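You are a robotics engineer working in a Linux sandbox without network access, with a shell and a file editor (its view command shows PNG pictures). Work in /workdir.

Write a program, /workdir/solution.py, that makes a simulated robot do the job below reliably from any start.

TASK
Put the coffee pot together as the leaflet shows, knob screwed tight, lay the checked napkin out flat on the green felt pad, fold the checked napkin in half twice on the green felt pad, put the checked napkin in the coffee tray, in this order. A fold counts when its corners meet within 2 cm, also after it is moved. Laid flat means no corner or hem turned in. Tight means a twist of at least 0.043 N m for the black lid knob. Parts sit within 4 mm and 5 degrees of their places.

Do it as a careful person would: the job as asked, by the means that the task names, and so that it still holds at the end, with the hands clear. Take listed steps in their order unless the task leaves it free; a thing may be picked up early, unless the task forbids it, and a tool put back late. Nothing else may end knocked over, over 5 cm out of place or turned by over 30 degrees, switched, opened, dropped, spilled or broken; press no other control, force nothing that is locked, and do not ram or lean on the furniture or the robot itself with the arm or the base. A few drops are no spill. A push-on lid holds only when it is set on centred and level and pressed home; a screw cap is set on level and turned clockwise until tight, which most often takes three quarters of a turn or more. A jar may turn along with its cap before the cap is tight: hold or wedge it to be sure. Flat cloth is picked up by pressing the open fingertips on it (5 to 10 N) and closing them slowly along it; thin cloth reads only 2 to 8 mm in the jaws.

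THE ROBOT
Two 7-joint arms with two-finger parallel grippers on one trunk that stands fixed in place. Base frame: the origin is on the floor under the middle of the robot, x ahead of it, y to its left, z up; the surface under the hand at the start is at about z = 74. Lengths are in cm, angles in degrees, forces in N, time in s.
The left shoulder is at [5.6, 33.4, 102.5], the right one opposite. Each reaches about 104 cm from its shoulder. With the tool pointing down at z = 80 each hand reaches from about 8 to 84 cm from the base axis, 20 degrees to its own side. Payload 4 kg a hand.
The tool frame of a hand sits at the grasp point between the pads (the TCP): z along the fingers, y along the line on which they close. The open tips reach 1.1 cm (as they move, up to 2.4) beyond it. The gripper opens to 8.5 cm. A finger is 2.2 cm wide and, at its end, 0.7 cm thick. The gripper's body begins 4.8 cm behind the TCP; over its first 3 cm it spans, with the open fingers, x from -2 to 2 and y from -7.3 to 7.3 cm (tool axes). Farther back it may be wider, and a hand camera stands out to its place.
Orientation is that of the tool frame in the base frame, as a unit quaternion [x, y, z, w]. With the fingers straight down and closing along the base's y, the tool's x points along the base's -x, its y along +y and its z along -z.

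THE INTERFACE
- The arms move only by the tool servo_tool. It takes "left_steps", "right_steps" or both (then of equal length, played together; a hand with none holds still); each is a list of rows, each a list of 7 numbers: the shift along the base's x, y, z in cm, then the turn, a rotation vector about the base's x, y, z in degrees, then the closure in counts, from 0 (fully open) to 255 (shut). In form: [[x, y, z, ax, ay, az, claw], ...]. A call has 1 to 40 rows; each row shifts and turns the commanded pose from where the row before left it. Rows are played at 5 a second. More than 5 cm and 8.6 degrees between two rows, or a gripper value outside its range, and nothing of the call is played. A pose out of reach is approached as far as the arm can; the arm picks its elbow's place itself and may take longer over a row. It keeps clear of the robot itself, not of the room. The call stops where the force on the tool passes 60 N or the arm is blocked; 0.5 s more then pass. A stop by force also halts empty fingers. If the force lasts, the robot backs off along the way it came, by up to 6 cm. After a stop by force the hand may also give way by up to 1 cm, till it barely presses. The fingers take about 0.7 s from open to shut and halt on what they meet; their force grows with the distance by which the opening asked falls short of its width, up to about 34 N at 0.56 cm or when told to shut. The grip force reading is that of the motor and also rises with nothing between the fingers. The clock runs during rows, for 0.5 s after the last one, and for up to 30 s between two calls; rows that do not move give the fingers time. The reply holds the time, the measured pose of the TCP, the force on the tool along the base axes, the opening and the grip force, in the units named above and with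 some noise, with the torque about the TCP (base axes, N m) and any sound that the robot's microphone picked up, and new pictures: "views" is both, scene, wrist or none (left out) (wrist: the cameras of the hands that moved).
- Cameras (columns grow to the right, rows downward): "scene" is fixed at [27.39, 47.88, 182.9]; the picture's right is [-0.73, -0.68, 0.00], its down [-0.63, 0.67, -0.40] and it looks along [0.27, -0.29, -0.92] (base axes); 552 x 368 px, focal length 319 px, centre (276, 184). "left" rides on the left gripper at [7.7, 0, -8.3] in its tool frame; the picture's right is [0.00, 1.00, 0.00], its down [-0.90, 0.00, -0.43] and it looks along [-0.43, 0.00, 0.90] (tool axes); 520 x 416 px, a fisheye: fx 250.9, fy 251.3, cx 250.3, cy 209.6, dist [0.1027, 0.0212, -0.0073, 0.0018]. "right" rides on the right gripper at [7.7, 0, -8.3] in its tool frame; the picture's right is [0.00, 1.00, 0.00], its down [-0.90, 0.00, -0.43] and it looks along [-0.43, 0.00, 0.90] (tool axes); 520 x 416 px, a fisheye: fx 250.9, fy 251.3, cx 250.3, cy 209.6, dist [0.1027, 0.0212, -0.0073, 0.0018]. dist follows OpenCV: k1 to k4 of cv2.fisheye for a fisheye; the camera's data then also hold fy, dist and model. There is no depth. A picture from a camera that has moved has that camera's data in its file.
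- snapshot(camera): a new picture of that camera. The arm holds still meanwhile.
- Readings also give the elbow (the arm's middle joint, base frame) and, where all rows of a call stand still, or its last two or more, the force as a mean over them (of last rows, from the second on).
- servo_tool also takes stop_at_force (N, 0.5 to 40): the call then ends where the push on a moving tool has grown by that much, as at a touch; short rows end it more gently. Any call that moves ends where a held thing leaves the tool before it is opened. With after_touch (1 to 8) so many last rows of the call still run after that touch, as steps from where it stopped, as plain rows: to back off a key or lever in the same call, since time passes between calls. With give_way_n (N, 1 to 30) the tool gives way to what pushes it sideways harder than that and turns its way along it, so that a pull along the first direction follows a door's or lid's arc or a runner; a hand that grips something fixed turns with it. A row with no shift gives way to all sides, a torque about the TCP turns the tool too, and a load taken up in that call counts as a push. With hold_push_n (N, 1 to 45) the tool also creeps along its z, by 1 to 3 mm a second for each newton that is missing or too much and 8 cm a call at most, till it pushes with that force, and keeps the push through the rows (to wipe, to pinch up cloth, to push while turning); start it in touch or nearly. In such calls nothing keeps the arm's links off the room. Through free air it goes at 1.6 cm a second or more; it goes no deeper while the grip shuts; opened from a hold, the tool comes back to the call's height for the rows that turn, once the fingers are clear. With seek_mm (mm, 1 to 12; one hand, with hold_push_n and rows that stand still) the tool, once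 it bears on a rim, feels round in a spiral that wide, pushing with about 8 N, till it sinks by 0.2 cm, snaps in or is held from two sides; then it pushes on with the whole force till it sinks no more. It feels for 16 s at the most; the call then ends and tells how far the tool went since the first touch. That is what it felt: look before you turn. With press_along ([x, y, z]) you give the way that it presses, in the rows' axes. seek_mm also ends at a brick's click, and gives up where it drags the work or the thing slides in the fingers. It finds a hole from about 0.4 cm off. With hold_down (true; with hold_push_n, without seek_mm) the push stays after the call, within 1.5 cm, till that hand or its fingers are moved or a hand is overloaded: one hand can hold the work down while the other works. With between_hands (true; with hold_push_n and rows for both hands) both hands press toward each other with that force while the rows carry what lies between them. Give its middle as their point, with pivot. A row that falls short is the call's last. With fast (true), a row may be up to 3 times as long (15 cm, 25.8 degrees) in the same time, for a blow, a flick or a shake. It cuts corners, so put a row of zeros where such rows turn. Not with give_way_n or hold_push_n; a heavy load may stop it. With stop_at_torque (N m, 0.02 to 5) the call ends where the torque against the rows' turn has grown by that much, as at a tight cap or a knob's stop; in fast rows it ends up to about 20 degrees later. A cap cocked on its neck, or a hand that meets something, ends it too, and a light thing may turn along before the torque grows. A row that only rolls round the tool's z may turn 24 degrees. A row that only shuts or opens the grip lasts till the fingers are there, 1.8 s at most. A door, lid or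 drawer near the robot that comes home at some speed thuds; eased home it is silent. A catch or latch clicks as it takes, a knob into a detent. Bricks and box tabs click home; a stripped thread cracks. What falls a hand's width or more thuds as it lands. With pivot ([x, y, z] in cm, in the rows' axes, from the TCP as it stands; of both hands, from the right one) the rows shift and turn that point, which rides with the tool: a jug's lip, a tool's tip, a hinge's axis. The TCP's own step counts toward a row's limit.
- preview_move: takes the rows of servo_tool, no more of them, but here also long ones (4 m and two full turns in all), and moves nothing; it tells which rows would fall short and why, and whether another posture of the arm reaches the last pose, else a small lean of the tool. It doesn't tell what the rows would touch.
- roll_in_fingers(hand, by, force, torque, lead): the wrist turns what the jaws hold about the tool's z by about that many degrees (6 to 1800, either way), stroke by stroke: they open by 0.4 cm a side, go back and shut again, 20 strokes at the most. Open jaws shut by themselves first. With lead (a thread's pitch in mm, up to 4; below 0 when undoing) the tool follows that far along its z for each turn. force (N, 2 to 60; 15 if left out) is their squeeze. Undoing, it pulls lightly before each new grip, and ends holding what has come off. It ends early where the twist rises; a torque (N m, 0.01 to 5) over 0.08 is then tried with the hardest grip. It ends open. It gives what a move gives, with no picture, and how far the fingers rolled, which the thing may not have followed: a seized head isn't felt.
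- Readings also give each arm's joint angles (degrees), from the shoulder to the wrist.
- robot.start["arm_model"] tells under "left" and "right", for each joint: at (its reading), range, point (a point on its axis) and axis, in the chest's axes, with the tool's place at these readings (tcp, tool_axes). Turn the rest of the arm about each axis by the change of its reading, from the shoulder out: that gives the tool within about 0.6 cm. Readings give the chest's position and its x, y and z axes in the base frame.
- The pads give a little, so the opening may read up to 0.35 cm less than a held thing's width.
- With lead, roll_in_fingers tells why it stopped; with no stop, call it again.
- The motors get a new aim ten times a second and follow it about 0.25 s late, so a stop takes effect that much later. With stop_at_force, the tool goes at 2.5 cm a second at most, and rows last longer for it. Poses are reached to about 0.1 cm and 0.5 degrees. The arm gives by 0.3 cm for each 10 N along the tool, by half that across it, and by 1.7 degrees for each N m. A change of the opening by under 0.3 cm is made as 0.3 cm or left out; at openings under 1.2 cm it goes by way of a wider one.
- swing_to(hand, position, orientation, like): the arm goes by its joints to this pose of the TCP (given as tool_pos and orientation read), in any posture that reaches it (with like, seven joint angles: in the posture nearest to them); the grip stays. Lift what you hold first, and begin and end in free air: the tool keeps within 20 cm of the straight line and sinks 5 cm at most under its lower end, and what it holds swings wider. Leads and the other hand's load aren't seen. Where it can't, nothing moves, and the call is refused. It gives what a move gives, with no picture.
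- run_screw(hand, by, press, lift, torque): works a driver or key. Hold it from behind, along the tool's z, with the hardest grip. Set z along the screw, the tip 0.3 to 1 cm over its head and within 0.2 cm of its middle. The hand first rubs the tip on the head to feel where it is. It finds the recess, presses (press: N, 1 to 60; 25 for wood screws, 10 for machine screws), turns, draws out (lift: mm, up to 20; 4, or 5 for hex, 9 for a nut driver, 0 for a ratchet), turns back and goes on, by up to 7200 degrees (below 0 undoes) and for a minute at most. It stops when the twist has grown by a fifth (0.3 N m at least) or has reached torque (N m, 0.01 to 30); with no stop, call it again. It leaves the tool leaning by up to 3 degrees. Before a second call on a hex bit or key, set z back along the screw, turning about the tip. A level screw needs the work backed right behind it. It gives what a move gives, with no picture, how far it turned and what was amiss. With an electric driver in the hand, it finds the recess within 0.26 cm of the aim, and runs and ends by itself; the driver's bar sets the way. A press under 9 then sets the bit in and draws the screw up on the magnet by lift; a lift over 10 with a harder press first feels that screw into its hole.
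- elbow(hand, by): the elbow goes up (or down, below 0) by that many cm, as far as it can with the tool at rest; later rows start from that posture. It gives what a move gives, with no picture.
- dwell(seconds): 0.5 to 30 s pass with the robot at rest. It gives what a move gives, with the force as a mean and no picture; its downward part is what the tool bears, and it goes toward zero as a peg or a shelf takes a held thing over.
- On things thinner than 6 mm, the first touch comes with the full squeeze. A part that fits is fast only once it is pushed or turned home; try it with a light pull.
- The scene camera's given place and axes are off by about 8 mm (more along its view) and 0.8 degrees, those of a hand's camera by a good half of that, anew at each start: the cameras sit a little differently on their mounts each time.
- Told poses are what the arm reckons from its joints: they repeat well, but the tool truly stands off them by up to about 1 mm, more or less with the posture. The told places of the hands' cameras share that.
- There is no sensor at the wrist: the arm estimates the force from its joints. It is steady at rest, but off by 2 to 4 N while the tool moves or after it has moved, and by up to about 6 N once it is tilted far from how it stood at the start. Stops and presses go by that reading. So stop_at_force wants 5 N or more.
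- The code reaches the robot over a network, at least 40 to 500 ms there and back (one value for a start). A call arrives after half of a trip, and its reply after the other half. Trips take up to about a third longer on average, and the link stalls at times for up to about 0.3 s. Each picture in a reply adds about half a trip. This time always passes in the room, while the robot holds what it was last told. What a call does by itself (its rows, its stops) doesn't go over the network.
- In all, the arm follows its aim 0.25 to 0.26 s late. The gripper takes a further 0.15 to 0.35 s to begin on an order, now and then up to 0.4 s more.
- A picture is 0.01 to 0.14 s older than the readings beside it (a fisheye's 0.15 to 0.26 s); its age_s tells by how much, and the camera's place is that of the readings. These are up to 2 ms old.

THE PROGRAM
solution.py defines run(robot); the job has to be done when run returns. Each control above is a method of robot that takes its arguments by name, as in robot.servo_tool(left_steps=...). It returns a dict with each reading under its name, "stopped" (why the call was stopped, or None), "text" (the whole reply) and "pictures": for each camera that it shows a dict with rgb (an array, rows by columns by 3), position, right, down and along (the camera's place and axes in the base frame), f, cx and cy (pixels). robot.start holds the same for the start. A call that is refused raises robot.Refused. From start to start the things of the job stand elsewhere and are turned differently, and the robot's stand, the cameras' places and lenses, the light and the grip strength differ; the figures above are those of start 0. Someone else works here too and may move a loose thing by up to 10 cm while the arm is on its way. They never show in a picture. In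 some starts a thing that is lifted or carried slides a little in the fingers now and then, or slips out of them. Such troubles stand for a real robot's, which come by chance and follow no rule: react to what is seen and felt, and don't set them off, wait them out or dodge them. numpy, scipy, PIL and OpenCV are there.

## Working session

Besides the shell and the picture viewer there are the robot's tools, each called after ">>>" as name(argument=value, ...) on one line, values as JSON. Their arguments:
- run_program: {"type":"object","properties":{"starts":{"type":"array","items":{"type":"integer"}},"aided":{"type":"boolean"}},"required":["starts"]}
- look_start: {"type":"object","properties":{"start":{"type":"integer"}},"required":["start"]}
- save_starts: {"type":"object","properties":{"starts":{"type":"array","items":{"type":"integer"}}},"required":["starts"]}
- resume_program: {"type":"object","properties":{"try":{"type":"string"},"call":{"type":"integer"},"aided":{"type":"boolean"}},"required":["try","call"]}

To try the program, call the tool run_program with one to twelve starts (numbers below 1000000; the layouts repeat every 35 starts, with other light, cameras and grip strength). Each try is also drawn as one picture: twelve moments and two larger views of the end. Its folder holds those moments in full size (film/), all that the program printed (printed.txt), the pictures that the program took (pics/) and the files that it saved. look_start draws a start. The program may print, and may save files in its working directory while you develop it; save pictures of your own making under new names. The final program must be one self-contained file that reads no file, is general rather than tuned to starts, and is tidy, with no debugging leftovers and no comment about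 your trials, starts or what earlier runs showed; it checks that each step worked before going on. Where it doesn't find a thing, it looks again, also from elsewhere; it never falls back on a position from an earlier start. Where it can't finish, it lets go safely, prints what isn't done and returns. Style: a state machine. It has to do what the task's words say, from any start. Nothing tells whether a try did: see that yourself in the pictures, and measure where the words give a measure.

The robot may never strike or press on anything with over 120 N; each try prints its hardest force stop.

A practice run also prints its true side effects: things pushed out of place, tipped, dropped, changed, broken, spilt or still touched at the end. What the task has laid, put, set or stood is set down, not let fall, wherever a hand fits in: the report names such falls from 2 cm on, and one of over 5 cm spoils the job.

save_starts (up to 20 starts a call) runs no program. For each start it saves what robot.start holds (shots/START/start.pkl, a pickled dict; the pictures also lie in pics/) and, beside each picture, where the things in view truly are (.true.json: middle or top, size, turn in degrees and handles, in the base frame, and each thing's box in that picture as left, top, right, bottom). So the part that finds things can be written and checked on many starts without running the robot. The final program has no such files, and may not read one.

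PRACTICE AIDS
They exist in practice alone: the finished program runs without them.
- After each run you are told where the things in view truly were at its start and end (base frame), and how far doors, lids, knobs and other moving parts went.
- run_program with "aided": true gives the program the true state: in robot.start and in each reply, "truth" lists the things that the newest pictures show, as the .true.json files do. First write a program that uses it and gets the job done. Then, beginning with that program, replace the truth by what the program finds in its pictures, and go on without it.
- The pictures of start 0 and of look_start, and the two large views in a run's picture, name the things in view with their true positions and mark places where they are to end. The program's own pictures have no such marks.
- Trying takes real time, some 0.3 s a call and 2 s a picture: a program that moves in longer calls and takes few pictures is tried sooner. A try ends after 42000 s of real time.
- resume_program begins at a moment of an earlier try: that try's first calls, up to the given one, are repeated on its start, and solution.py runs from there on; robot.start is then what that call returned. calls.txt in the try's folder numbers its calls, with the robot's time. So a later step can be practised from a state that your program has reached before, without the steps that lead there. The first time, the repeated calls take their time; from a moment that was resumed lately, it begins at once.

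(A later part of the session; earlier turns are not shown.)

```bash
cd /workdir; python3 - <<'E'
import pickle
for s in range(20):
    d=pickle.load(open(f'shots/{s}/start.pkl','rb'));p=d['pictures']
    print(s,d['left_tool_pos'],d['right_tool_pos'],p['scene']['position'],p['scene']['f'],p['left']['f'],p['left']['cx'],p['right']['f'],d['chest position'],d['arm_model']['left']['point'][0],d['left_orientation'])
    print('    ',d['left_joint angles'],d['right_joint angles'])
E
python3 -c "import mujoco;print(mujoco.__version__)"; python3 -c "
import pkgutil;print([m.name for m in pkgutil.iter_modules() if 'site-packages' in str(m.module_finder)])"
```

```text
0 [45.38, 29.9, 103.07] [37.31, -5.14, 104.25] [ 27.39  47.88 182.9 ] 318.8 250.9 250.3 250.9 [0.01, 0.01, 102.49] [6.0, 33.0, -12.84] [0.0, 1.0, 0.001, 0.001]
     [-44.4, 31.7, -77.6, 92.9, 31.4, 81.0, 143.4] [33.5, 16.2, -10.8, 88.4, 3.3, 75.6, 135.2]
1 [42.66, 33.67, 110.57] [44.74, -10.81, 106.01] [ 25.48  45.6  183.8 ] 321.7 250.9 250.3 250.9 [0.01, -0.01, 102.49] [6.0, 33.0, -12.84] [-0.001, 1.0, 0.0, 0.001]
     [-56.7, 27.7, -87.3, 86.1, 27.7, 92.1, 150.8] [12.1, 21.1, -26.1, 80.1, 9.2, 80.9, 141.8]
2 [27.99, 59.99, 108.85] [51.53, -17.3, 102.22] [ 18.47  10.83 184.57] 454.2 250.9 250.3 250.9 [0.01, 0.02, 102.48] [6.0, 33.0, -12.84] [0.0, 1.0, 0.0, 0.0]
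     [-52.2, 5.1, -1.3, 93.3, 0.1, 81.6, -129.1] [-7.3, 31.2, -44.6, 78.0, 21.7, 79.4, 143.0]
3 [31.89, 56.29, 108.29] [47.42, -26.59, 102.87] [ -9.52 110.83 219.86] 505.5 250.9 250.3 250.9 [-0.0, 0.01, 102.48] [6.0, 33.0, -12.84] [0.0, 1.0, 0.0, 0.0]
     [-36.4, 5.0, 6.5, 94.4, -0.6, 80.6, -137.1] [-35.2, 32.7, -72.2, 88.9, 31.5, 81.4, 140.9]
4 [43.01, 16.24, 108.84] [43.29, -15.53, 109.46] [ 38.28  36.89 184.61] 325.0 250.9 250.3 250.9 [-0.01, -0.0, 102.48] [6.0, 33.0, -12.84] [0.0, 1.0, 0.0, 0.0]
     [2.8, 15.1, -28.6, 83.1, 7.2, 83.7, 148.6] [-3.7, 17.7, -40.2, 80.8, 11.3, 85.6, 144.0]
5 [47.12, 27.11, 106.67] [44.55, -11.62, 106.8] [  5.65  74.19 199.78] 423.7 250.9 250.3 250.9 [-0.01, -0.0, 102.49] [6.0, 33.0, -12.84] [0.0, 1.0, 0.0, 0.0]
     [-30.8, 23.8, -58.2, 84.3, 20.2, 83.1, 152.3] [10.3, 20.1, -27.1, 80.2, 9.1, 81.7, 142.7]
6 [50.57, 28.73, 107.4] [43.89, -13.74, 111.53] [  7.46 117.57 220.77] 505.5 250.9 250.3 250.9 [0.0, 0.01, 102.49] [6.0, 33.0, -12.84] [-0.001, 1.0, -0.001, 0.0]
     [-35.0, 37.7, -78.2, 76.9, 36.8, 93.3, 142.3] [3.8, 18.2, -33.5, 75.0, 10.0, 89.6, 143.9]
7 [45.35, 30.04, 109.6] [44.45, -11.77, 112.0] [  8.49  34.57 219.39] 505.5 250.9 250.3 250.9 [-0.0, -0.02, 102.46] [6.0, 33.0, -12.84] [-0.001, 1.0, 0.0, 0.001]
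     [-44.8, 39.0, -94.8, 83.1, 39.4, 98.3, 135.3] [10.0, 19.7, -28.5, 71.3, 9.2, 91.3, 143.0]
8 [32.28, 55.72, 109.41] [41.67, -19.46, 107.35] [ 29.76 -20.66 190.97] 397.8 250.9 250.3 250.9 [-0.0, -0.01, 102.47] [6.0, 33.0, -12.84] [0.0, 1.0, 0.001, 0.0]
     [-39.7, 4.8, 1.4, 92.7, -0.1, 82.5, -138.9] [-24.2, 18.5, -60.8, 89.2, 16.2, 81.8, 142.4]
9 [37.75, 67.77, 102.49] [43.43, -15.09, 106.07] [ 32.19  32.14 188.99] 345.5 250.9 250.3 250.9 [-0.01, -0.03, 102.49] [6.0, 33.0, -12.84] [-0.002, 1.0, -0.001, 0.0]
     [-51.6, 23.6, -5.8, 80.6, 2.4, 76.0, -134.5] [-5.3, 19.8, -43.3, 85.4, 13.5, 80.3, 141.2]
10 [44.51, 31.3, 111.95] [45.2, -8.28, 104.16] [ 12.    83.31 148.47] 393.4 250.9 250.3 250.9 [-0.01, 0.0, 102.47] [6.0, 33.0, -12.84] [-0.001, 1.0, 0.0, 0.001]
     [-48.1, 34.6, -92.8, 80.7, 35.1, 99.1, 140.9] [17.9, 23.3, -21.9, 79.6, 8.8, 78.5, 140.1]
11 [32.82, 55.3, 109.42] [39.33, -23.87, 112.1] [ 35.57  84.2  155.23] 358.7 250.9 250.3 250.9 [0.0, -0.01, 102.48] [6.0, 33.0, -12.84] [0.0, 1.0, 0.001, 0.001]
     [-26.0, 4.7, 15.4, 92.8, -1.2, 82.6, -138.5] [-45.9, 23.0, -88.6, 86.8, 23.1, 92.3, 138.4]
12 [29.08, 58.82, 110.86] [43.5, -14.91, 108.88] [ 35.13 -18.77 188.81] 355.0 250.9 250.3 250.9 [-0.0, 0.01, 102.47] [6.0, 33.0, -12.84] [-0.001, 1.0, 0.001, 0.0]
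     [-41.2, 4.3, 7.9, 90.6, -0.5, 85.2, -131.0] [-3.9, 18.8, -42.0, 80.9, 12.5, 85.0, 142.3]
13 [46.37, 42.2, 112.01] [37.49, -2.93, 106.23] [ 37.84  -7.82 189.1 ] 313.0 250.9 250.3 250.9 [0.0, -0.01, 102.48] [6.0, 33.0, -12.84] [0.002, 1.0, 0.001, 0.0]
     [34.2, 22.8, 73.0, 78.7, -21.8, 93.9, -144.1] [40.9, 17.5, -3.7, 82.4, 1.1, 80.1, 135.5]
14 [44.31, 12.32, 112.61] [40.41, -22.0, 111.5] [ 21.28  30.61 223.06] 459.4 250.9 250.3 250.9 [0.02, 0.01, 102.49] [6.0, 33.0, -12.84] [0.0, 1.0, 0.0, 0.0]
     [10.7, 18.8, -26.5, 71.1, 8.2, 91.9, 144.4] [-37.1, 19.0, -75.5, 85.5, 18.5, 89.5, 142.2]
15 [42.49, 17.67, 111.22] [44.71, -10.75, 110.7] [ 26.07  36.5  218.66] 443.8 250.9 250.3 250.9 [0.0, -0.01, 102.47] [6.0, 33.0, -12.84] [-0.001, 1.0, 0.0, 0.0]
     [0.6, 13.3, -28.9, 80.9, 6.4, 87.4, 150.8] [12.1, 20.5, -27.1, 72.4, 9.2, 89.2, 142.2]
16 [41.8, 19.05, 113.04] [44.36, -12.14, 107.75] [ 24.97  20.94 189.35] 340.1 250.9 250.3 250.9 [0.01, 0.01, 102.47] [6.0, 33.0, -12.84] [0.0, 1.0, 0.0, 0.0]
     [-4.5, 12.0, -32.9, 79.5, 6.4, 90.4, 152.2] [7.6, 20.0, -30.5, 79.1, 10.1, 83.6, 142.3]
17 [29.66, 58.53, 108.16] [44.63, -11.13, 105.67] [ 35.25  20.83 193.74] 346.2 250.9 250.3 250.9 [-0.0, -0.0, 102.5] [6.0, 33.0, -12.84] [0.0, 1.0, 0.0, 0.0]
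     [-51.7, 5.3, -4.8, 94.3, 0.5, 80.3, -133.1] [8.1, 21.8, -31.6, 80.8, 11.3, 80.6, 140.2]
18 [50.04, 37.79, 104.75] [44.99, -9.42, 107.03] [ 28.6   87.84 156.11] 337.6 250.9 250.3 250.9 [0.01, -0.01, 102.48] [6.0, 33.0, -12.84] [0.0, 1.0, 0.0, 0.001]
     [28.3, 23.5, 52.2, 84.7, -18.6, 80.8, -155.5] [17.4, 21.5, -20.6, 76.8, 7.5, 83.1, 142.3]
19 [49.84, 38.08, 106.65] [52.3, -14.62, 102.79] [ 25.39  59.6  215.92] 408.8 250.9 250.3 250.9 [0.0, 0.0, 102.46] [6.0, 33.0, -12.84] [0.0, 1.0, 0.001, 0.001]
     [34.3, 26.3, 65.0, 82.4, -23.7, 86.0, -150.1] [-1.2, 32.1, -40.1, 73.7, 20.2, 81.1, 142.6]
3.10.0
['OpenGL', 'PIL', 'absl', 'etils', 'fsspec', 'glfw', 'importlib_resources', 'mujoco', 'numpy', 'scipy', 'typing_extensions', 'zipp']
```

```bash
mkdir -p /workdir/dev; cd /workdir; cat > dev/base0.py <<'E'
import numpy as np, cv2, time, pickle, json
from scipy.spatial.transform import Rotation as Rot, Slerp

DOWN = np.diag([-1.0, 1.0, -1.0])
def rot(axis, deg):
    a=np.asarray(axis,float); return Rot.from_rotvec(a/np.linalg.norm(a)*np.radians(deg)).as_matrix()
def down(yaw=0., pitch=0., roll=0.):
    return rot([0,0,1],yaw)@rot([0,1,0],-pitch)@rot([1,0,0],roll)@DOWN
class Bot:
    def __init__(s, robot):
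        s.r=robot; s.last=robot.start; s.n=0
        s.claw={h:(0 if robot.start[h+'_finger_gap']>8.3 else 255 if robot.start[h+'_grip_force']>5 else int(np.clip(255*(1-robot.start[h+'_finger_gap']/8.5),0,255))) for h in('left','right')}
        s.log=[]
    def pos(s,h): return np.array(s.last[h+'_tool_pos'],float)
    def R(s,h): return Rot.from_quat(s.last[h+'_orientation']).as_matrix()
    def F(s,h): return np.array(s.last[h+'_contact_force'])
    def gap(s,h): return s.last[h+'_finger_gap']
    def servo(s,**k):
        s.last=s.r.servo_tool(**k)
        if s.last['stopped']: print('  stopped:',s.last['stopped'])
        return s.last
    def move(s, speed=4.5, turn=8., **kw):
        goals={h:kw.pop(h) for h in('left','right') if h in kw}
        goals={h:(g if isinstance(g,list) else [g]) for h,g in goals.items()}
        rows={h:[] for h in goals}
        cur={h:(s.pos(h),s.R(h),s.claw[h]) for h in goals}
        for i in range(len(next(iter(goals.values())))):
            d={};n=1
            for h,g in goals.items():
                g=tuple(g[i])+(None,None)
                p=cur[h][0] if g[0] is None else np.array(g[0],float); R=cur[h][1] if g[1] is None else g[1]; c=cur[h][2] if g[2] is None else g[2]
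                dp=p-cur[h][0]; dr=np.degrees(Rot.from_matrix(R@cur[h][1].T).as_rotvec())
                n=max(n,int(np.ceil(np.linalg.norm(dp)/speed)),int(np.ceil(np.linalg.norm(dr)/turn)))
                d[h]=(dp,dr,cur[h][2],c); cur[h]=(p,R,c)
            for h,(dp,dr,c0,c1) in d.items():
                rows[h]+=[[*map(float,dp/n),*map(float,dr/n),float(c0+(c1-c0)*(k+1)/n)] for k in range(n)]
        N=len(next(iter(rows.values())))
        for a in range(0,N,40):
            s.servo(**{h+'_steps':r[a:a+40] for h,r in rows.items()},**kw)
            for h in rows: s.claw[h]=rows[h][a:a+40][-1][6]
            if s.last['stopped']: break
        return s.last
    def grip(s,h,c,n=1,**kw):
        c0=s.claw[h]; s.claw[h]=c
        return s.servo(**{h+'_steps':[[0,0,0,0,0,0,float(c0+(c-c0)*(k+1)/n)] for k in range(n)]},**kw)
    def snap(s,cam,tag=''):
        r=s.r.snapshot(camera=cam); p=r['pictures'][cam]
        d=dict(p); d['cam']=cam; d['tag']=tag; d['truth']=r.get('truth'); d['read']={k:v for k,v in s.last.items() if k not in('pictures','text','truth','arm_model')}
        s.log.append(d); return d
    def save(s): pickle.dump(s.log,open('log.pkl','wb'))
    def show(s,h,tag=''):
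        l=s.last; print(tag,'t',l['clock'],l[h+'_tool_pos'],'F',l[h+'_contact_force'],'T',l[h+'_torque'],'gap',l[h+'_finger_gap'],l[h+'_grip_force'],'q',l[h+'_joint angles'])
def truth(r):
    t=r['truth']
    if isinstance(t,dict) and 'things' in t: t=t['things']
    return {a['name']:a for a in t}
E
cat > dev/e1.py <<'E'
def run(robot):
    b=Bot(robot)
    print(robot.start.keys()); print(robot.start['truth'])
    T=truth(robot.start)
    t0=time.time()
    def campose(target,dist,elev,yaw):
        R=down(yaw,90-elev-25.6)
        al=R@np.array([-0.432,0,0.902])
        c=np.array(target)-dist*al
        return c-R@np.array([7.7,0,-8.3]),R
    c=np.array(T['checked napkin']['centre'])
    b.move(right=campose(c,25,90,0)); b.show('right'); print(b.last['text']); print(b.last.keys())
    r=robot.snapshot(camera='right'); print(r.keys(), r['text'])
    b.snap('right','napkin')
    b.move(right=campose(c,20,80,0)); b.snap('right','napkin')
    for n,d in [('black lid knob',15),('water sieve',15),('enamel lid',16),('coffee tamper',17),('filter chamber',19),('blue enamel pot',22)]:
        c=np.array(T[n]['centre'])
        for elev,yaw,dd in [(65,0,0),(35,0,3)]:
            p,R=campose(c,d+dd,elev,yaw)
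            p[2]=max(p[2],T[n]['foot_top_z'][1]+3, 81 if elev<50 else 0)
            if n=='blue enamel pot' or n=='filter chamber' : p[2]=max(p[2],85)
            q=b.pos('left'); q[2]=max(q[2],92); p2=p.copy(); p2[2]=max(p[2],92)
            b.move(left=[(q,None),(p2,R),(p,R)]); b.show('left',n); print(p,time.time()-t0)
            b.snap('left',n)
    b.move(left=([60,30,100],down(0,25)))
    b.snap('left','leaflet')
    b.move(left=([75,30,100],down(0,25)))
    b.snap('left','leaflet')
    for c in range(0,256,15):
        b.grip('right',c); print(c,b.gap('right'))
    b.snap('right','shut')
    b.save(); print(time.time()-t0)
E
cat dev/base0.py dev/e1.py > solution.py
```

```text
(no output)
```

>>> run_program(starts=[0], aided=true)

```text
start 0: the program ran to its end; ended at 65 s after 52 calls; force stops 0; side effects: none; picture: runs/002_start0/film.png
truly, at the start (base frame, cm): blue enamel pot middle [68.5, 41.0, 80.0], turned 4.0 degrees; filter chamber middle [67.9, 66.3, 78.0], turned -10.0 degrees; coffee tamper middle [57.4, 54.8, 76.7], turned -101.0 degrees; water sieve middle [46.2, 59.4, 74.9], turned 87.0 degrees; enamel lid middle [40.1, 39.5, 75.5], turned -43.0 degrees; black lid knob middle [46.9, 68.3, 75.1], turned 116.0 degrees; checked napkin middle [49.2, -12.9, 75.8], its own corners [[43.3, -4.1, 74.1], [40.6, -12.7, 74.6], [50.3, -15.0, 79.6], [51.6, -5.1, 74.1]], 20% lying open; green felt pad top [58.0, 15.3, 74.4], turned -90.0 degrees; coffee tray top [84.9, -15.4, 74.5], turned -112.0 degrees
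truly, at the end (base frame, cm): blue enamel pot middle [68.5, 41.0, 80.0], turned 4.0 degrees; filter chamber middle [67.9, 66.3, 78.0], turned -10.0 degrees; coffee tamper middle [57.4, 54.8, 76.7], turned -101.0 degrees; water sieve middle [46.2, 59.4, 74.9], turned 87.0 degrees; enamel lid middle [40.1, 39.5, 75.5], turned -43.0 degrees; black lid knob middle [46.9, 68.3, 75.1], turned 116.0 degrees; checked napkin middle [49.2, -12.9, 75.8], its own corners [[43.3, -4.1, 74.1], [40.6, -12.7, 74.6], [50.3, -15.0, 79.6], [51.6, -5.1, 74.1]], 20% lying open; green felt pad top [58.0, 15.3, 74.4], turned -90.0 degrees; coffee tray top [84.9, -15.4, 74.5], turned -112.0 degrees; leaflet middle [90.6, 41.9, 87.3], turned -91.0 degrees; coffee tray middle [84.9, -15.4, 75.5], turned -112.0 degrees
q [-72.1, 81.6, -91.1, 80.0, 81.9, 93.3, 171.9]
[48.17470054 68.3        80.31693766] 7.372437000274658
black lid knob t 10.1 [42.87, 68.18, 81.96] F [1.4, 0.0, -1.1] T [0.02, 0.05, 0.1] gap 8.53 0.0 q [-99.8, 91.9, -102.1, 110.8, 93.0, 72.9, 168.7]
[42.93797556 68.3        81.97664412] 10.917113542556763
water sieve t 13.1 [47.51, 59.38, 80.12] F [-0.6, -0.5, -2.6] T [0.03, -0.05, 0.07] gap 8.53 0.0 q [-69.7, 78.6, -88.9, 93.7, 78.7, 89.1, 156.4]
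[47.47470054 59.4        80.11693766] 14.2891845703125
water sieve t 16.1 [42.24, 59.34, 81.78] F [0.0, 0.1, -1.7] T [0.03, -0.12, 0.04] gap 8.53 0.0 q [-96.8, 88.6, -99.8, 125.1, 97.5, 71.2, 149.4]
[42.23797556 59.4        81.77664412] 16.96721386909485
enamel lid t 19.4 [40.88, 39.57, 81.63] F [-2.0, -0.8, -0.4] T [0.17, -0.26, 0.06] gap 8.53 0.1 q [-57.5, 68.4, -88.0, 119.6, 71.2, 78.2, 120.7]
[40.95216977 39.5        81.62341201] 19.70115065574646
enamel lid t 22.2 [35.67, 39.51, 92.01] F [0.6, 1.1, -1.3] T [-0.1, -0.16, 0.01] gap 8.53 0.1 q [-87.3, 50.2, -113.4, 144.8, 76.9, 57.6, 108.5]
[35.31881601 39.5        82.95040856] 23.123198747634888
coffee tamper t 25.1 [57.81, 54.84, 83.68] F [-1.0, -0.9, -0.2] T [0.1, -0.17, 0.03] gap 8.53 0.0 q [-54.0, 72.8, -82.6, 75.8, 71.4, 87.8, 159.8]
[57.82963901 54.8        83.72988637] 26.503668308258057
coffee tamper t 27.7 [51.81, 54.75, 84.7] F [0.7, -0.1, -1.2] T [0.0, 0.06, -0.03] gap 8.53 0.0 q [-81.1, 73.4, -90.0, 117.0, 94.3, 58.9, 138.9]
[51.79965646 54.8        84.72417299] 28.94584846496582
filter chamber t 30.9 [63.65, 63.45, 91.97] F [2.0, -0.6, -2.8] T [0.16, 0.22, 0.13] gap 8.53 0.0 q [-50.4, 79.9, -109.8, 53.6, 93.7, 105.3, 175.8]
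[67.48457748 66.3        86.84283507] 31.65715980529785
filter chamber t 33.2 [60.63, 66.33, 87.29] F [1.9, 0.2, -0.9] T [0.03, 0.19, 0.02] gap 8.53 0.1 q [-72.5, 91.1, -111.3, 87.9, 99.6, 82.7, 166.2]
[60.66133735 66.3        87.17170186] 33.81919455528259
blue enamel pot t 36.1 [66.81, 41.01, 91.46] F [-1.0, 0.7, -1.5] T [-0.13, -0.18, 0.05] gap 8.53 0.1 q [-30.8, 73.8, -94.7, 55.3, 78.9, 103.6, 153.1]
[66.81698519 41.         91.56225813] 36.29216980934143
blue enamel pot t 38.5 [58.77, 41.04, 90.9] F [1.9, -1.0, -0.5] T [0.16, 0.25, 0.14] gap 8.53 0.1 q [-57.0, 74.3, -102.2, 111.7, 95.6, 79.0, 121.7]
[58.8038587  41.         90.89299517] 39.44395637512207
0 8.53
15 8.03
30 7.53
45 7.04
60 6.51
75 6.04
90 5.52
105 5.05
120 4.53
135 4.03
150 3.53
165 3.04
180 2.51
195 2.05
210 1.52
225 1.05
240 0.47
255 0.0
61.01533341407776
```

```bash
cd /workdir; ls runs/002_start0 runs/002_start0/*/; head -c 7000 runs/002_start0/printed.txt; head -20 runs/002_start0/calls.txt
```

```text
runs/002_start0:
calls.txt
film
film.png
log.pkl
pics
printed.txt
solution.py

runs/002_start0/film/:
00_0s.png
01_7s.png
02_13s.png
03_19s.png
04_25s.png
05_31s.png
06_42s.png
07_47s.png
08_53s.png
09_58s.png
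10_63s.png
11_65s.png

runs/002_start0/pics/:
000_left.json
000_left.png
000_right.json
000_right.png
000_scene.json
000_scene.png
002_right.json
002_right.png
003_right.json
003_right.png
005_right.json
005_right.png
008_left.json
008_left.png
010_left.json
010_left.png
013_left.json
013_left.png
015_left.json
015_left.png
018_left.json
018_left.png
020_left.json
020_left.png
023_left.json
023_left.png
025_left.json
025_left.png
028_left.json
028_left.png
030_left.json
030_left.png
033_left.json
033_left.png
035_left.json
035_left.png
037_left.json
037_left.png
040_left.json
040_left.png
063_right.json
063_right.png
dict_keys(['stopped', 'text', 'clock', 'left_tool_pos', 'left_orientation', 'left_contact_force', 'left_torque', 'left_finger_gap', 'left_grip_force', 'left_joint angles', 'left_elbow', 'right_tool_pos', 'right_orientation', 'right_contact_force', 'right_torque', 'right_finger_gap', 'right_grip_force', 'right_joint angles', 'right_elbow', 'chest position', 'chest axes', 'truth', 'pictures', 'arm_model'])
[{'name': 'blue enamel pot', 'centre': [68.5, 41.0, 80.0], 'size': [19.3, 11.0, 12.0], 'yaw': 4.0, 'tilt': 0, 'foot_top_z': [74.0, 86.0]}, {'name': 'filter chamber', 'centre': [67.9, 66.3, 78.0], 'size': [9.2, 9.2, 8.0], 'yaw': -10.0, 'tilt': 0, 'foot_top_z': [74.0, 82.0]}, {'name': 'coffee tamper', 'centre': [57.4, 54.8, 76.7], 'size': [6.6, 6.6, 5.5], 'yaw': -101.0, 'tilt': 0, 'foot_top_z': [74.0, 79.5]}, {'name': 'water sieve', 'centre': [46.2, 59.4, 74.9], 'size': [9.2, 9.2, 1.9], 'yaw': 87.0, 'tilt': 0, 'foot_top_z': [74.0, 75.9]}, {'name': 'enamel lid', 'centre': [40.1, 39.5, 75.5], 'size': [9.2, 9.0, 3.1], 'yaw': -43.0, 'tilt': 0, 'foot_top_z': [74.0, 77.1]}, {'name': 'black lid knob', 'centre': [46.9, 68.3, 75.1], 'size': [2.6, 2.6, 2.3], 'yaw': 116.0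, 'tilt': 0, 'foot_top_z': [74.0, 76.3]}, {'name': 'checked napkin', 'centre': [49.2, -12.9, 75.8], 'corners': [[43.4, -4.0, 75.5], [40.6, -12.7, 74.6], [53.6, -23.2, 74.2], [56.3, -9.0, 74.6]], 'top_z': 81.5, 'own_corners': [[43.3, -4.1, 74.1], [40.6, -12.7, 74.6], [50.3, -15.0, 79.6], [51.6, -5.1, 74.1]], 'lies_open': 0.2}, {'name': 'green felt pad', 'top': [58.0, 15.3, 74.4], 'size': [38.5, 39.0], 'yaw': -90.0}, {'name': 'coffee tray', 'top': [84.9, -15.4, 74.5], 'size': [21.3, 19.8], 'yaw': -112.0}]
 t 1.6 [52.57, -12.92, 90.01] F [-1.0, 0.9, 0.2] T [-0.21, -0.11, 0.17] gap 8.53 0.1 q [14.6, 53.2, -9.3, 55.7, -1.9, 95.4, 158.7]
clock: 1.6
left_tool_pos: [45.37, 29.9, 103.08]
left_orientation: [0.0, 1.0, 0.001, 0.002]
left_contact_force: [-0.1, 0.0, -2.1]
left_torque: [-0.09, 0.04, -0.06]
left_finger_gap: 8.53
left_grip_force: 0.0
left_joint angles: [-44.4, 31.6, -77.6, 92.9, 31.4, 81.0, 143.4]
left_elbow: [20.71, 48.8, 138.61]
right_tool_pos: [52.57, -12.92, 90.01]
right_orientation: [-0.002, 0.975, 0.001, -0.222]
right_contact_force: [-1.0, 0.9, 0.2]
right_torque: [-0.21, -0.11, 0.17]
right_finger_gap: 8.53
right_grip_force: 0.1
right_joint angles: [14.6, 53.2, -9.3, 55.7, -1.9, 95.4, 158.7]
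right_elbow: [38.69, -25.08, 127.71]
right joints allow a turn about the tool's z of: [360.0, -40.0]
chest position: [-0.0, 0.01, 102.49]
chest axes: [[1.0, 0.0, 0.0001], [0.0, 1.0, 0.0], [-0.0001, 0.0, 1.0]]
dict_keys(['stopped', 'text', 'clock', 'left_tool_pos', 'left_orientation', 'left_contact_force', 'left_torque', 'left_finger_gap', 'left_grip_force', 'left_joint angles', 'left_elbow', 'right_tool_pos', 'right_orientation', 'right_contact_force', 'right_torque', 'right_finger_gap', 'right_grip_force', 'right_joint angles', 'right_elbow', "right joints allow a turn about the tool's z of", 'chest position', 'chest axes', 'truth', 'pictures'])
dict_keys(['stopped', 'text', 'taken', 'truth', 'pictures']) taken
black lid knob t 7.1 [48.23, 68.41, 80.32] F [0.1, 0.3, -0.2] T [-0.07, -0.02, 0.05] gap 8.53 0.2 q [-72.1, 81.6, -91.1, 80.0, 81.9, 93.3, 171.9]
[48.17470054 68.3        80.31693766] 7.372437000274658
black lid knob t 10.1 [42.87, 68.18, 81.96] F [1.4, 0.0, -1.1] T [0.02, 0.05, 0.1] gap 8.53 0.0 q [-99.8, 91.9, -102.1, 110.8, 93.0, 72.9, 168.7]
[42.93797556 68.3        81.97664412] 10.917113542556763
water sieve t 13.1 [47.51, 59.38, 80.12] F [-0.6, -0.5, -2.6] T [0.03, -0.05, 0.07] gap 8.53 0.0 q [-69.7, 78.6, -88.9, 93.7, 78.7, 89.1, 156.4]
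[47.47470054 59.4        80.11693766] 14.2891845703125
water sieve t 16.1 [42.24, 59.34, 81.78] F [0.0, 0.1, -1.7] T [0.03, -0.12, 0.04] gap 8.53 0.0 q [-96.8, 88.6, -99.8, 125.1, 97.5, 71.2, 149.4]
[42.23797556 59.4        81.77664412] 16.96721386909485
enamel lid t 19.4 [40.88, 39.57, 81.63] F [-2.0, -0.8, -0.4] T [0.17, -0.26, 0.06] gap 8.53 0.1 q [-57.5, 68.4, -88.0, 119.6, 71.2, 78.2, 120.7]
[40.95216977 39.5        81.62341201] 19.70115065574646
enamel lid t 22.2 [35.67, 39.51, 92.01] F [0.6, 1.1, -1.3] T [-0.1, -0.16, 0.01] gap 8.53 0.1 q [-87.3, 50.2, -113.4, 144.8, 76.9, 57.6, 108.5]
[35.31881601 39.5        82.95040856] 23.123198747634888
coffee tamper t 25.1 [57.81, 54.84, 83.68] F [-1.0, -0.9, -0.2] T [0.1, -0.17, 0.03] gap 8.53 0.0 q [-54.0, 72.8, -82.6, 75.8, 71.4, 87.8, 159.8]
[57.82963901 54.8        83.72988637] 26.503668308258057
coffee tamper t 27.7 [51.81, 54.75, 84.7] F [0.7, -0.1, -1.2] T [0.0, 0.06, -0.03] gap 8.53 0.0 q [-81.1, 73.4, -90.0, 117.0, 94.3, 58.9, 138.9]
[51.79965646 54.8        84.72417299] 28.94584846496582
filter chamber t 30.9 [63.65, 63.45, 91.97] F [2.0, -0.6, -2.8] T [0.16, 0.22, 0.13] gap 8.53 0.0 q [-50.4, 79.9, -109.8, 53.6, 93.7, 105.3, 175.8]
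[67.48457748 66.3        86.84283507] 31.65715980529785
filter chamber t 33.2 [60.63, 66.33, 87.29] F [1.9, 0.2, -0.9] T [0.03, 0.19, 0.02] gap 8.53 0.1 q [-72.5, 91.1, -111.3, 87.9, 99.6, 82.7, 166.2]
[60.66133735 66.3        87.17170186] 33.81919455528259
blue enamel pot t 36.1 [66.81, 41.01, 91.46] F [-1.0, 0.7, -1.5] T [-0.13, -0.18, 0.05] gap 8.53 0.1 q [-30.8, 73.8, -94.7, 55.3, 78.9, 103.6, 153.1]
[66.81698519 41.         91.56225813] 36.29216980934143
blue enamel pot t 38.5 [58.77, 41.04, 90.9] F [1.9, -1.0, -0.5] T [0.16, 0.25, 0.14] gap 8.53 0.1 q [-57.0, 74.3, -102.2, 111.7, 95.6, 79.0, 121.7]
[58.8038587  41.         90.89299517] 39.44395637512207
0 8.53
15 8.03
30 7.53
45 7.04
60 6.51
75 6.04
90 5.52
105 5.05
120 4.53
135 4.03
150 3.53
165 3.04
180 2.51
195 2.05
210 1.52
225 1.05
240 0.47
255 0.0
61.01533341407776
1 1.6 s servo_tool
2 1.8 s snapshot
3 2.1 s snapshot
4 3.3 s servo_tool
5 3.5 s snapshot
6 7.1 s servo_tool
7 7.3 s snapshot
8 10.1 s servo_tool
9 10.3 s snapshot
10 13.1 s servo_tool
11 13.3 s snapshot
12 16.1 s servo_tool
13 16.3 s snapshot
14 19.4 s servo_tool
15 19.7 s snapshot
16 22.2 s servo_tool
17 22.4 s snapshot
18 25.1 s servo_tool
19 25.3 s snapshot
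20 27.7 s servo_tool
```

View /workdir/runs/002_start0/film.png

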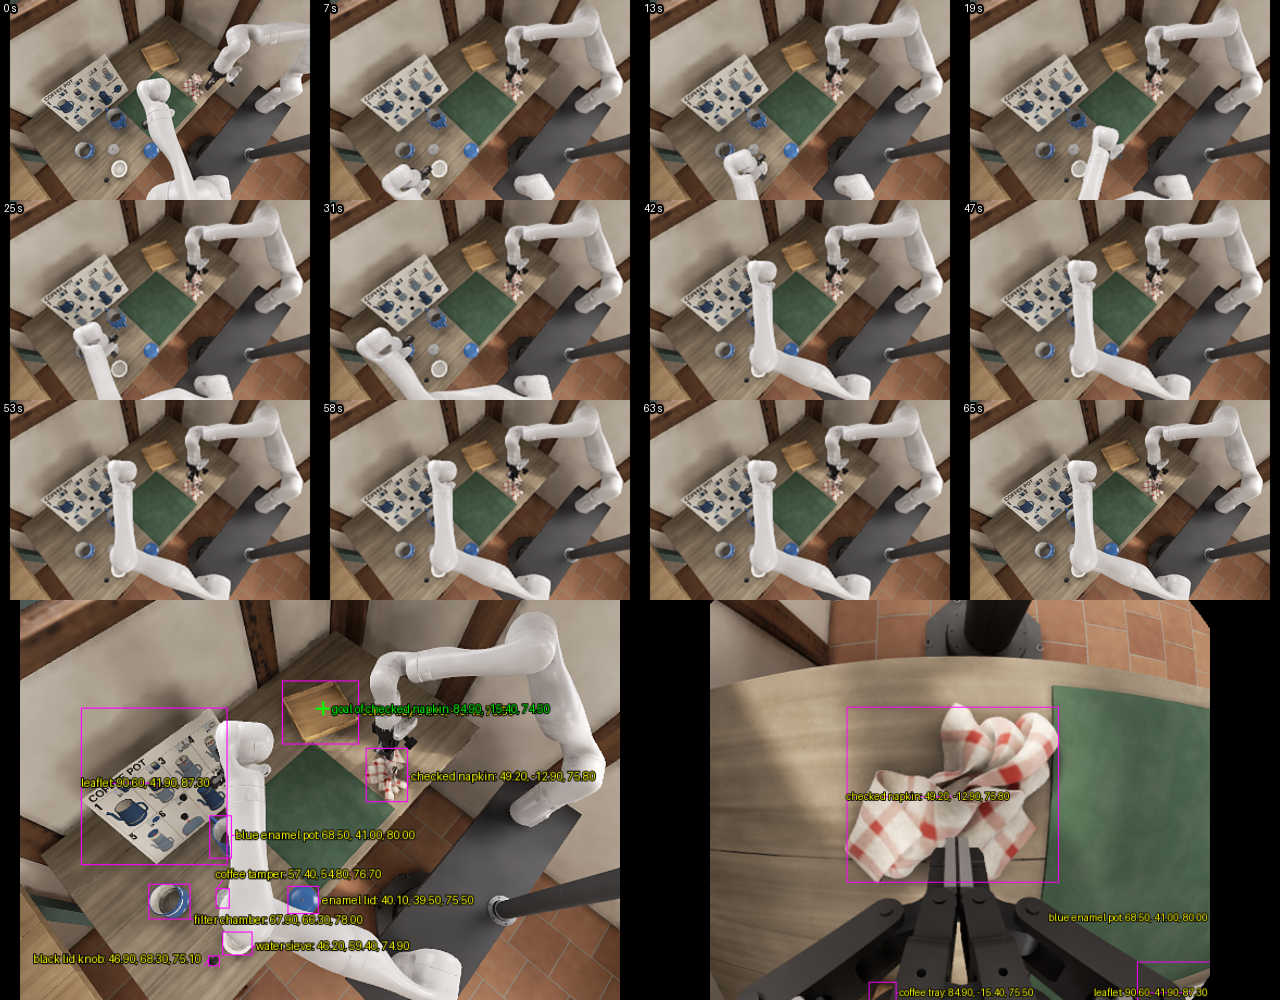

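```bash
cd /workdir; cat > dev/mont.py <<'E'
import sys,glob
from PIL import Image,ImageDraw
def mont(files,out,cols=3,scale=1.0,crop=None):
    ims=[Image.open(f).convert('RGB') if isinstance(f,str) else Image.fromarray(f) for f in files]
    if crop: ims=[i.crop(crop) for i in ims]
    ims=[i.resize((int(i.width*scale),int(i.height*scale)),Image.LANCZOS) for i in ims]
    w=max(i.width for i in ims);h=max(i.height for i in ims)
    W=Image.new('RGB',(w*min(cols,len(ims)),h*((len(ims)+cols-1)//cols)))
    for k,(i,f) in enumerate(zip(ims,files)):
        if isinstance(f,str): ImageDraw.Draw(i).text((3,3),f.split('/')[-1][:-4],fill=(255,255,0))
        W.paste(i,(w*(k%cols),h*(k//cols)))
    W.save(out)
if __name__=='__main__':
    mont(sys.argv[3:],'/tmp/m.png',int(sys.argv[1]),float(sys.argv[2]))
E
cd runs/002_start0/pics; python3 -c "
import sys;sys.path.insert(0,'/workdir/dev')
from mont import *
mont([f'{n:03d}_left.png' for n in (8,10,13,15,18,20,23,25,28,30,33,35)],'/tmp/m.png',4,1.7,(140,105,360,315))
mont(['040_left.png','005_right.png'],'/tmp/m2.png',2,1.5)"
```

```text
(no output)
```

View /tmp/m.png

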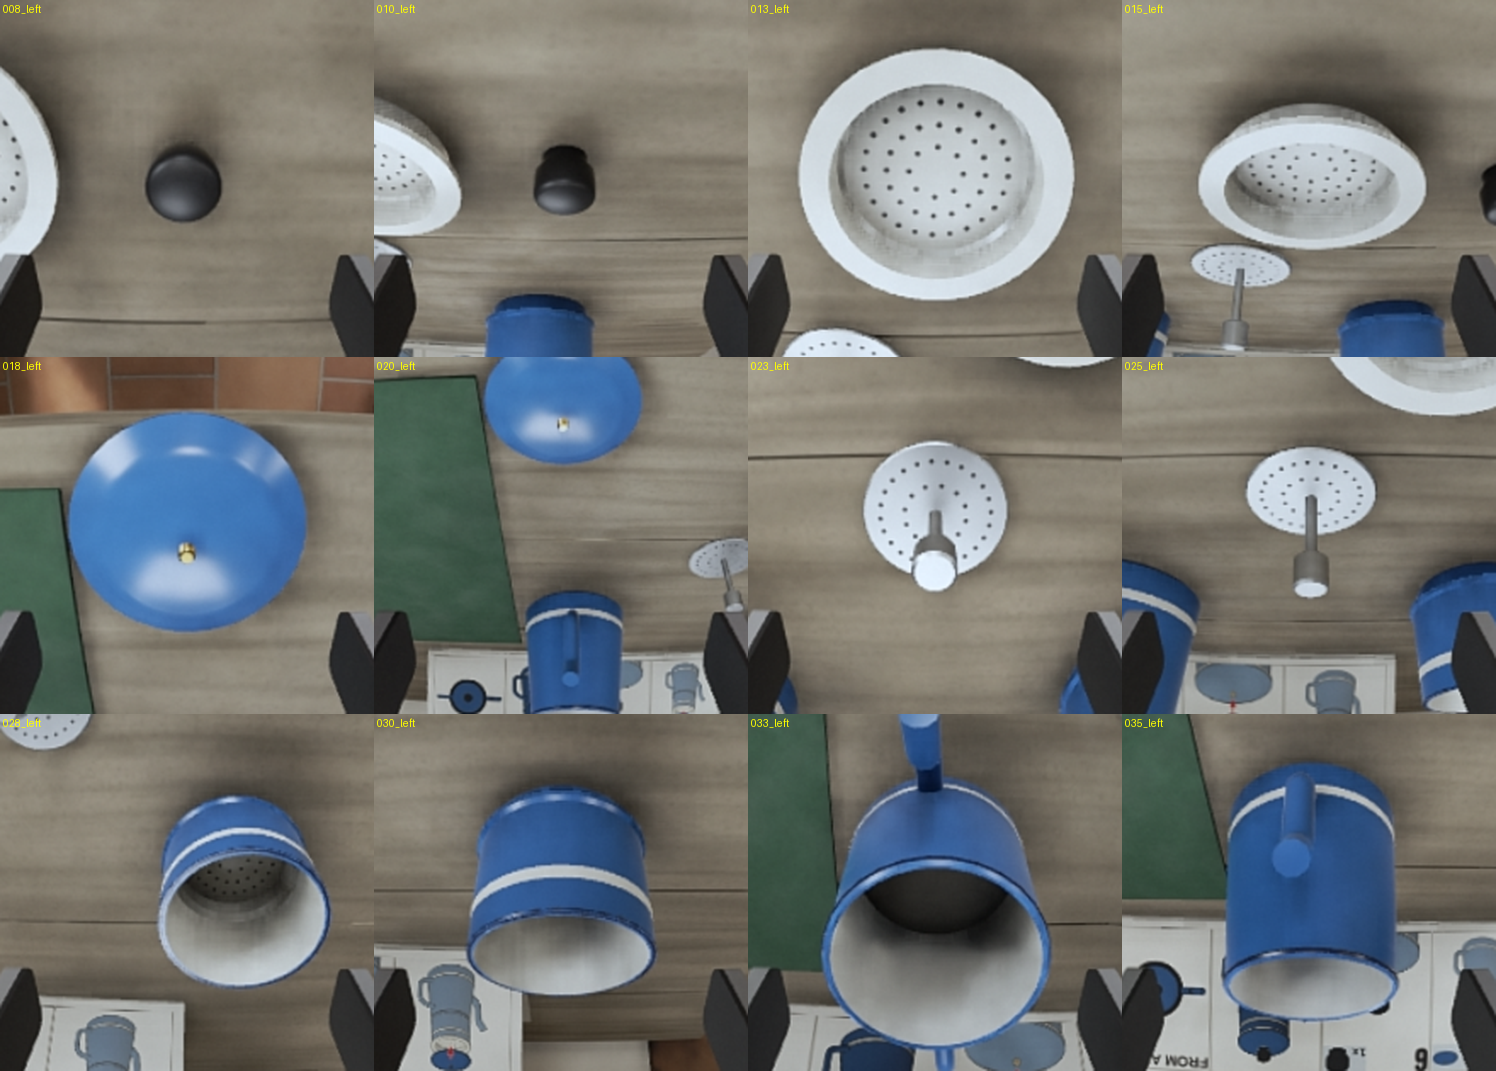

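View /tmp/m2.png

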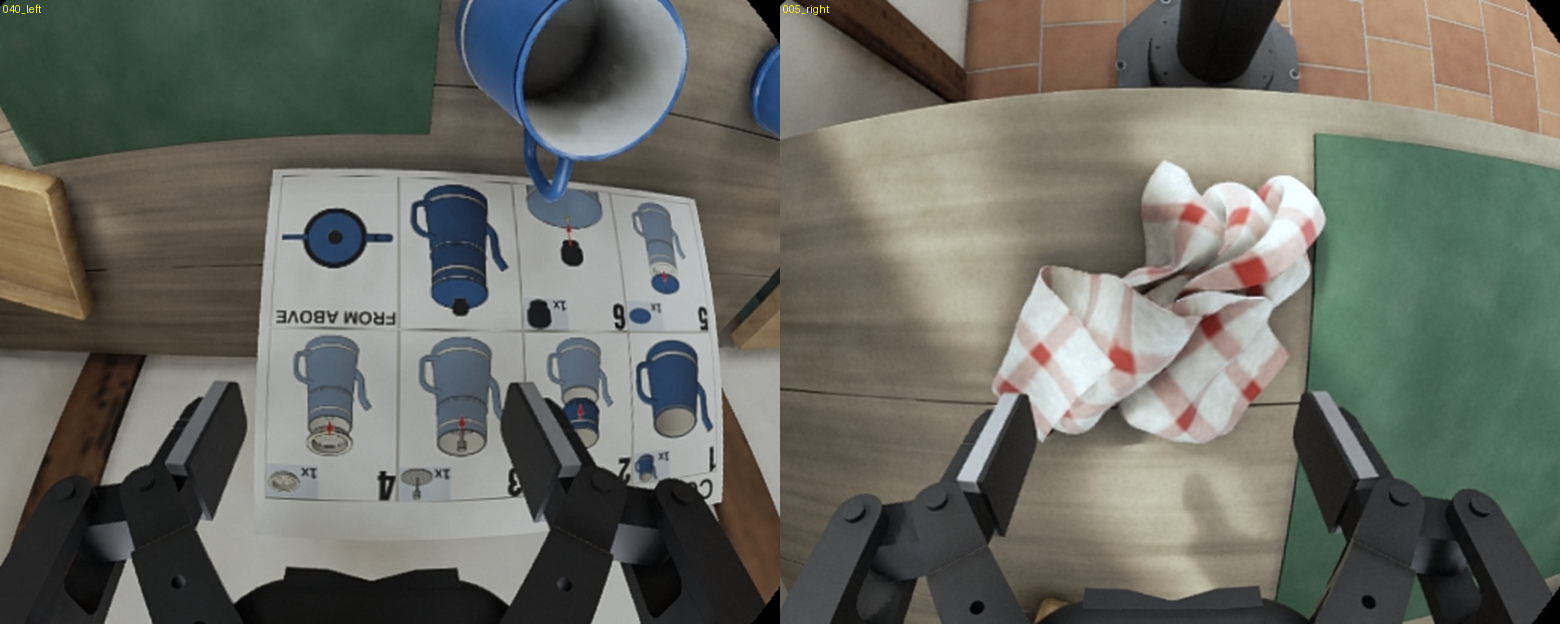

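```bash
cd /workdir; cat > dev/kin.py <<'E'
import numpy as np,pickle
from scipy.spatial.transform import Rotation as Rot
from scipy.optimize import least_squares
from base0 import rot
S=pickle.load(open('/workdir/shots/0/start.pkl','rb'))
M=S['arm_model'];CH=np.array(S['chest position'])
def fk(h,q):
    m=M[h];R=np.eye(3);t=np.zeros(3);pts=[]
    for i in range(7):
        p=np.array(m['point'][i]);r=rot(m['axis'][i],q[i]-m['at'][i])
        pts.append(R@p+t+CH)
        t=t+R@(p-r@p);R=R@r
    return R@np.array(m['tcp'])+t+CH,R@np.array(m['tool_axes']).T,np.array(pts)
def ik(h,p,R,q0=None):
    m=M[h];rg=np.array(m['range'])
    best=None
    sh=np.array(m['point'][0]);az=np.degrees(np.arctan2(p[1]-sh[1],p[0]-sh[0]))*m['axis'][0][2]
    for s in ([q0] if q0 is not None else [[az,40,0,80,a,b,c] for a,b in((0,60),(60,60),(-60,60),(0,-40)) for c in (-100,0,100)]):
        def f(q):
            P,Q,_=fk(h,q);return np.r_[P-p,np.degrees(Rot.from_matrix(Q@R.T).as_rotvec())*.5,q[2]*.002]
        r=least_squares(f,s,bounds=(rg[:,0],rg[:,1]),max_nfev=60)
        if best is None or r.cost<best.cost-1e-4:best=r
    return best.x,np.linalg.norm(best.fun[:6])
def frame(z,x):
    z=np.array(z,float);z/=np.linalg.norm(z);x=np.array(x,float);x-=z*(x@z);x/=np.linalg.norm(x);return np.c_[x,np.cross(z,x),z]
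if __name__=='__main__':
    np.set_printoptions(precision=1,suppress=True)
    print(fk('left',[-72.1, 81.6, -91.1, 80.0, 81.9, 93.3, 171.9]))
    for h,p,z,x in [('right',[50,-13,76],[0,0,-1],[1,0,0]),('right',[58,15,120],[0,0,-1],[1,0,0]),('right',[58,15,125],[0,0,-1],[0,-1,0]),
      ('right',[90,-28,76],[0,0,-1],[1,0,0]),('right',[85,-15,90],[0,0,-1],[1,0,0]),('right',[97,-20,78],[.5,0,-1],[1,0,0]),('right',[73,30,76],[0,0,-1],[1,0,0]),
      ('left',[73,-20,76],[0,0,-1],[1,0,0]),('left',[75,64,100],[0,0,-1],[1,0,0]),('left',[74,36,110],[0,0,-1],[1,0,0]),('left',[50,10,85],[0,-1,0],[0,0,1]),('left',[50,10,85],[1,-1,0],[0,0,1]),('left',[50,10,95],[1,-1,0],[0,0,1]),
      ('right',[68,41,96],[.5,.5,-.5],[0,0,1]),('left',[30,20,80],[0,0,-1],[1,0,0]),('left',[40,20,76],[1,0,-1],[1,0,0]),('left',[75,20,76],[-1,0,-1],[-1,0,0]),('left',[75,20,76],[0,-1,-1],[0,-1,0]),('right',[75,0,76],[0,1,-1],[0,1,0]),]:
        q,e=ik(h,np.array(p,float),frame(z,x));print(h,p,z,x,q,round(e,2))
E
cd dev; python3 kin.py
```

```text
(array([48.3, 68.4, 80.3]), array([[-1.,  0., -0.],
       [ 0.,  1.,  0.],
       [ 0.,  0., -1.]]), array([[  6. ,  33. ,  89.6],
       [  5.5,  33.2, 102.5],
       [ 11.3,  53.2, 105.6],
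       [ 17.6,  72.9, 109.3],
       [ 38.2,  69.9, 110.8],
       [ 48.7,  68.3, 111.3],
       [ 48.5,  68.4,  94.5]]))
right [50, -13, 76] [0, 0, -1] [1, 0, 0] [ 24.3  44.9  -0.   98.8  -0.   36.3 -24.3] 0.0
right [58, 15, 120] [0, 0, -1] [1, 0, 0] [  45.4   53.   127.4    2.  -126.   115.7  -43.3] 8.89
right [58, 15, 125] [0, 0, -1] [0, -1, 0] [  45.6   49.8  129.3    2.  -127.7  115.9 -133.4] 11.1
right [90, -28, 76] [0, 0, -1] [1, 0, 0] [   5.6   86.8  125.     2.  -124.7   83.7   -3.9] 7.28
right [85, -15, 90] [0, 0, -1] [1, 0, 0] [  15.    76.3  123.6    2.  -123.1   95.3  -13.3] 6.51
right [97, -20, 78] [0.5, 0, -1] [1, 0, 0] [  11.6   88.   114.3    2.  -109.5   62.   -10.6] 3.41
right [73, 30, 76] [0, 0, -1] [1, 0, 0] [  45.4   87.8  130.1    2.  -129.8   75.3  -43.9] 12.64
left [73, -20, 76] [0, 0, -1] [1, 0, 0] [  40.5   86.9  126.4    2.  -126.2   82.3  -38.9] 8.16
left [75, 64, 100] [0, 0, -1] [1, 0, 0] [ -21.9   68.1  120.5    2.  -119.7  105.6   23.8] 5.05
left [74, 36, 110] [0, 0, -1] [1, 0, 0] [  -0.2   59.   109.2    2.  -108.   117.     2.4] 3.33
left [50, 10, 85] [0, -1, 0] [0, 0, 1] [-11.3  71.2  -1.3  99.8 100.9 -90.5  -9. ] 0.0
left [50, 10, 85] [1, -1, 0] [0, 0, 1] [   2.6   80.    -0.   137.8   49.1 -116.9   27.6] 0.0
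left [50, 10, 95] [1, -1, 0] [0, 0, 1] [-44.3 100.8 -71.2 145.   22.6 -57.7  88.1] 0.11
right [68, 41, 96] [0.5, 0.5, -0.5] [0, 0, 1] [ 51.7  71.9   0.   21.2  10.2  32.7 -12.5] 0.0
left [30, 20, 80] [0, 0, -1] [1, 0, 0] [ 28.2  24.4  -0.  137.2   0.   18.3 -28.2] 0.0
left [40, 20, 76] [1, 0, -1] [1, 0, 0] [   5.8   87.7  -69.8  145.   121.2  117.  -152.2] 3.86
left [75, 20, 76] [-1, 0, -1] [-1, 0, 0] [   9.5   88.3   95.5    2.  -103.2  117.   169.1] 13.72
left [75, 20, 76] [0, -1, -1] [0, -1, 0] [ -8.1  78.   -2.4  37.4 -43.6  76.7 112.6] 0.0
right [75, 0, 76] [0, 1, -1] [0, 1, 0] [  7.9  78.7  -4.5  35.7 -44.8  65.7 100.8] 0.0
```

```bash
cd /workdir; cat >> dev/base0.py <<'E'
def aim(az=0.,tilt=0.,roll=0.):
    return rot([0,0,1],az)@rot([0,1,0],-tilt)@np.diag([1.,-1,-1])@rot([0,0,1],roll)
def home(b):
    for h,sg in(('left',1),('right',-1)):
        b.last=b.r.swing_to(hand=h,position=[52,30*sg,108],orientation=list(map(float,Rot.from_matrix(aim(0,20)).as_quat())),like=[0,10,0,90,0,60,0]); b.show(h,'home')
def nap(d):
    t=truth(d).get('checked napkin'); return t and (t['own_corners'],t['lies_open'],{k:v for k,v in t.items() if k not in('own_corners','lies_open','name','corners')})
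E
cat > dev/e2.py <<'E'
def run(robot):
    b=Bot(robot); T=truth(robot.start); t0=time.time()
    home(b)
    c=np.array(T['checked napkin']['centre'])
    b.move(right=[([c[0],c[1],90],aim(),60)],left=[([50,35,103],aim(-80,85))])
    b.move(right=([c[0],c[1],76.4],aim()),speed=2); b.show('right','down'); print(time.time()-t0)
    b.grip('right',255,5); b.show('right','shut'); print(time.time()-t0)
    print(nap(b.snap('right')))
    b.move(right=[([c[0],c[1],100],aim()),([52,5,112],aim())],speed=3); b.show('right','up'); print(time.time()-t0)
    for y in (0,60,120):
        b.move(right=(None,aim(y))); print(nap(b.snap('left')),time.time()-t0)
    b.snap('scene'); b.snap('right')
    b.move(right=(None,aim(0)))
    b.move(right=[([55,25,94],aim(0)),([55,5,80],aim(0))],left=[([52,40,108],aim(0,20))]*2,speed=2)
    b.grip('right',0,3)
    b.move(right=([55,15,100],aim(30,25)));print(nap(b.snap('right')),time.time()-t0)
    d=b.snap('scene')
    b.save()
E
cat dev/base0.py dev/e2.py > solution.py
```

```text
(no output)
```

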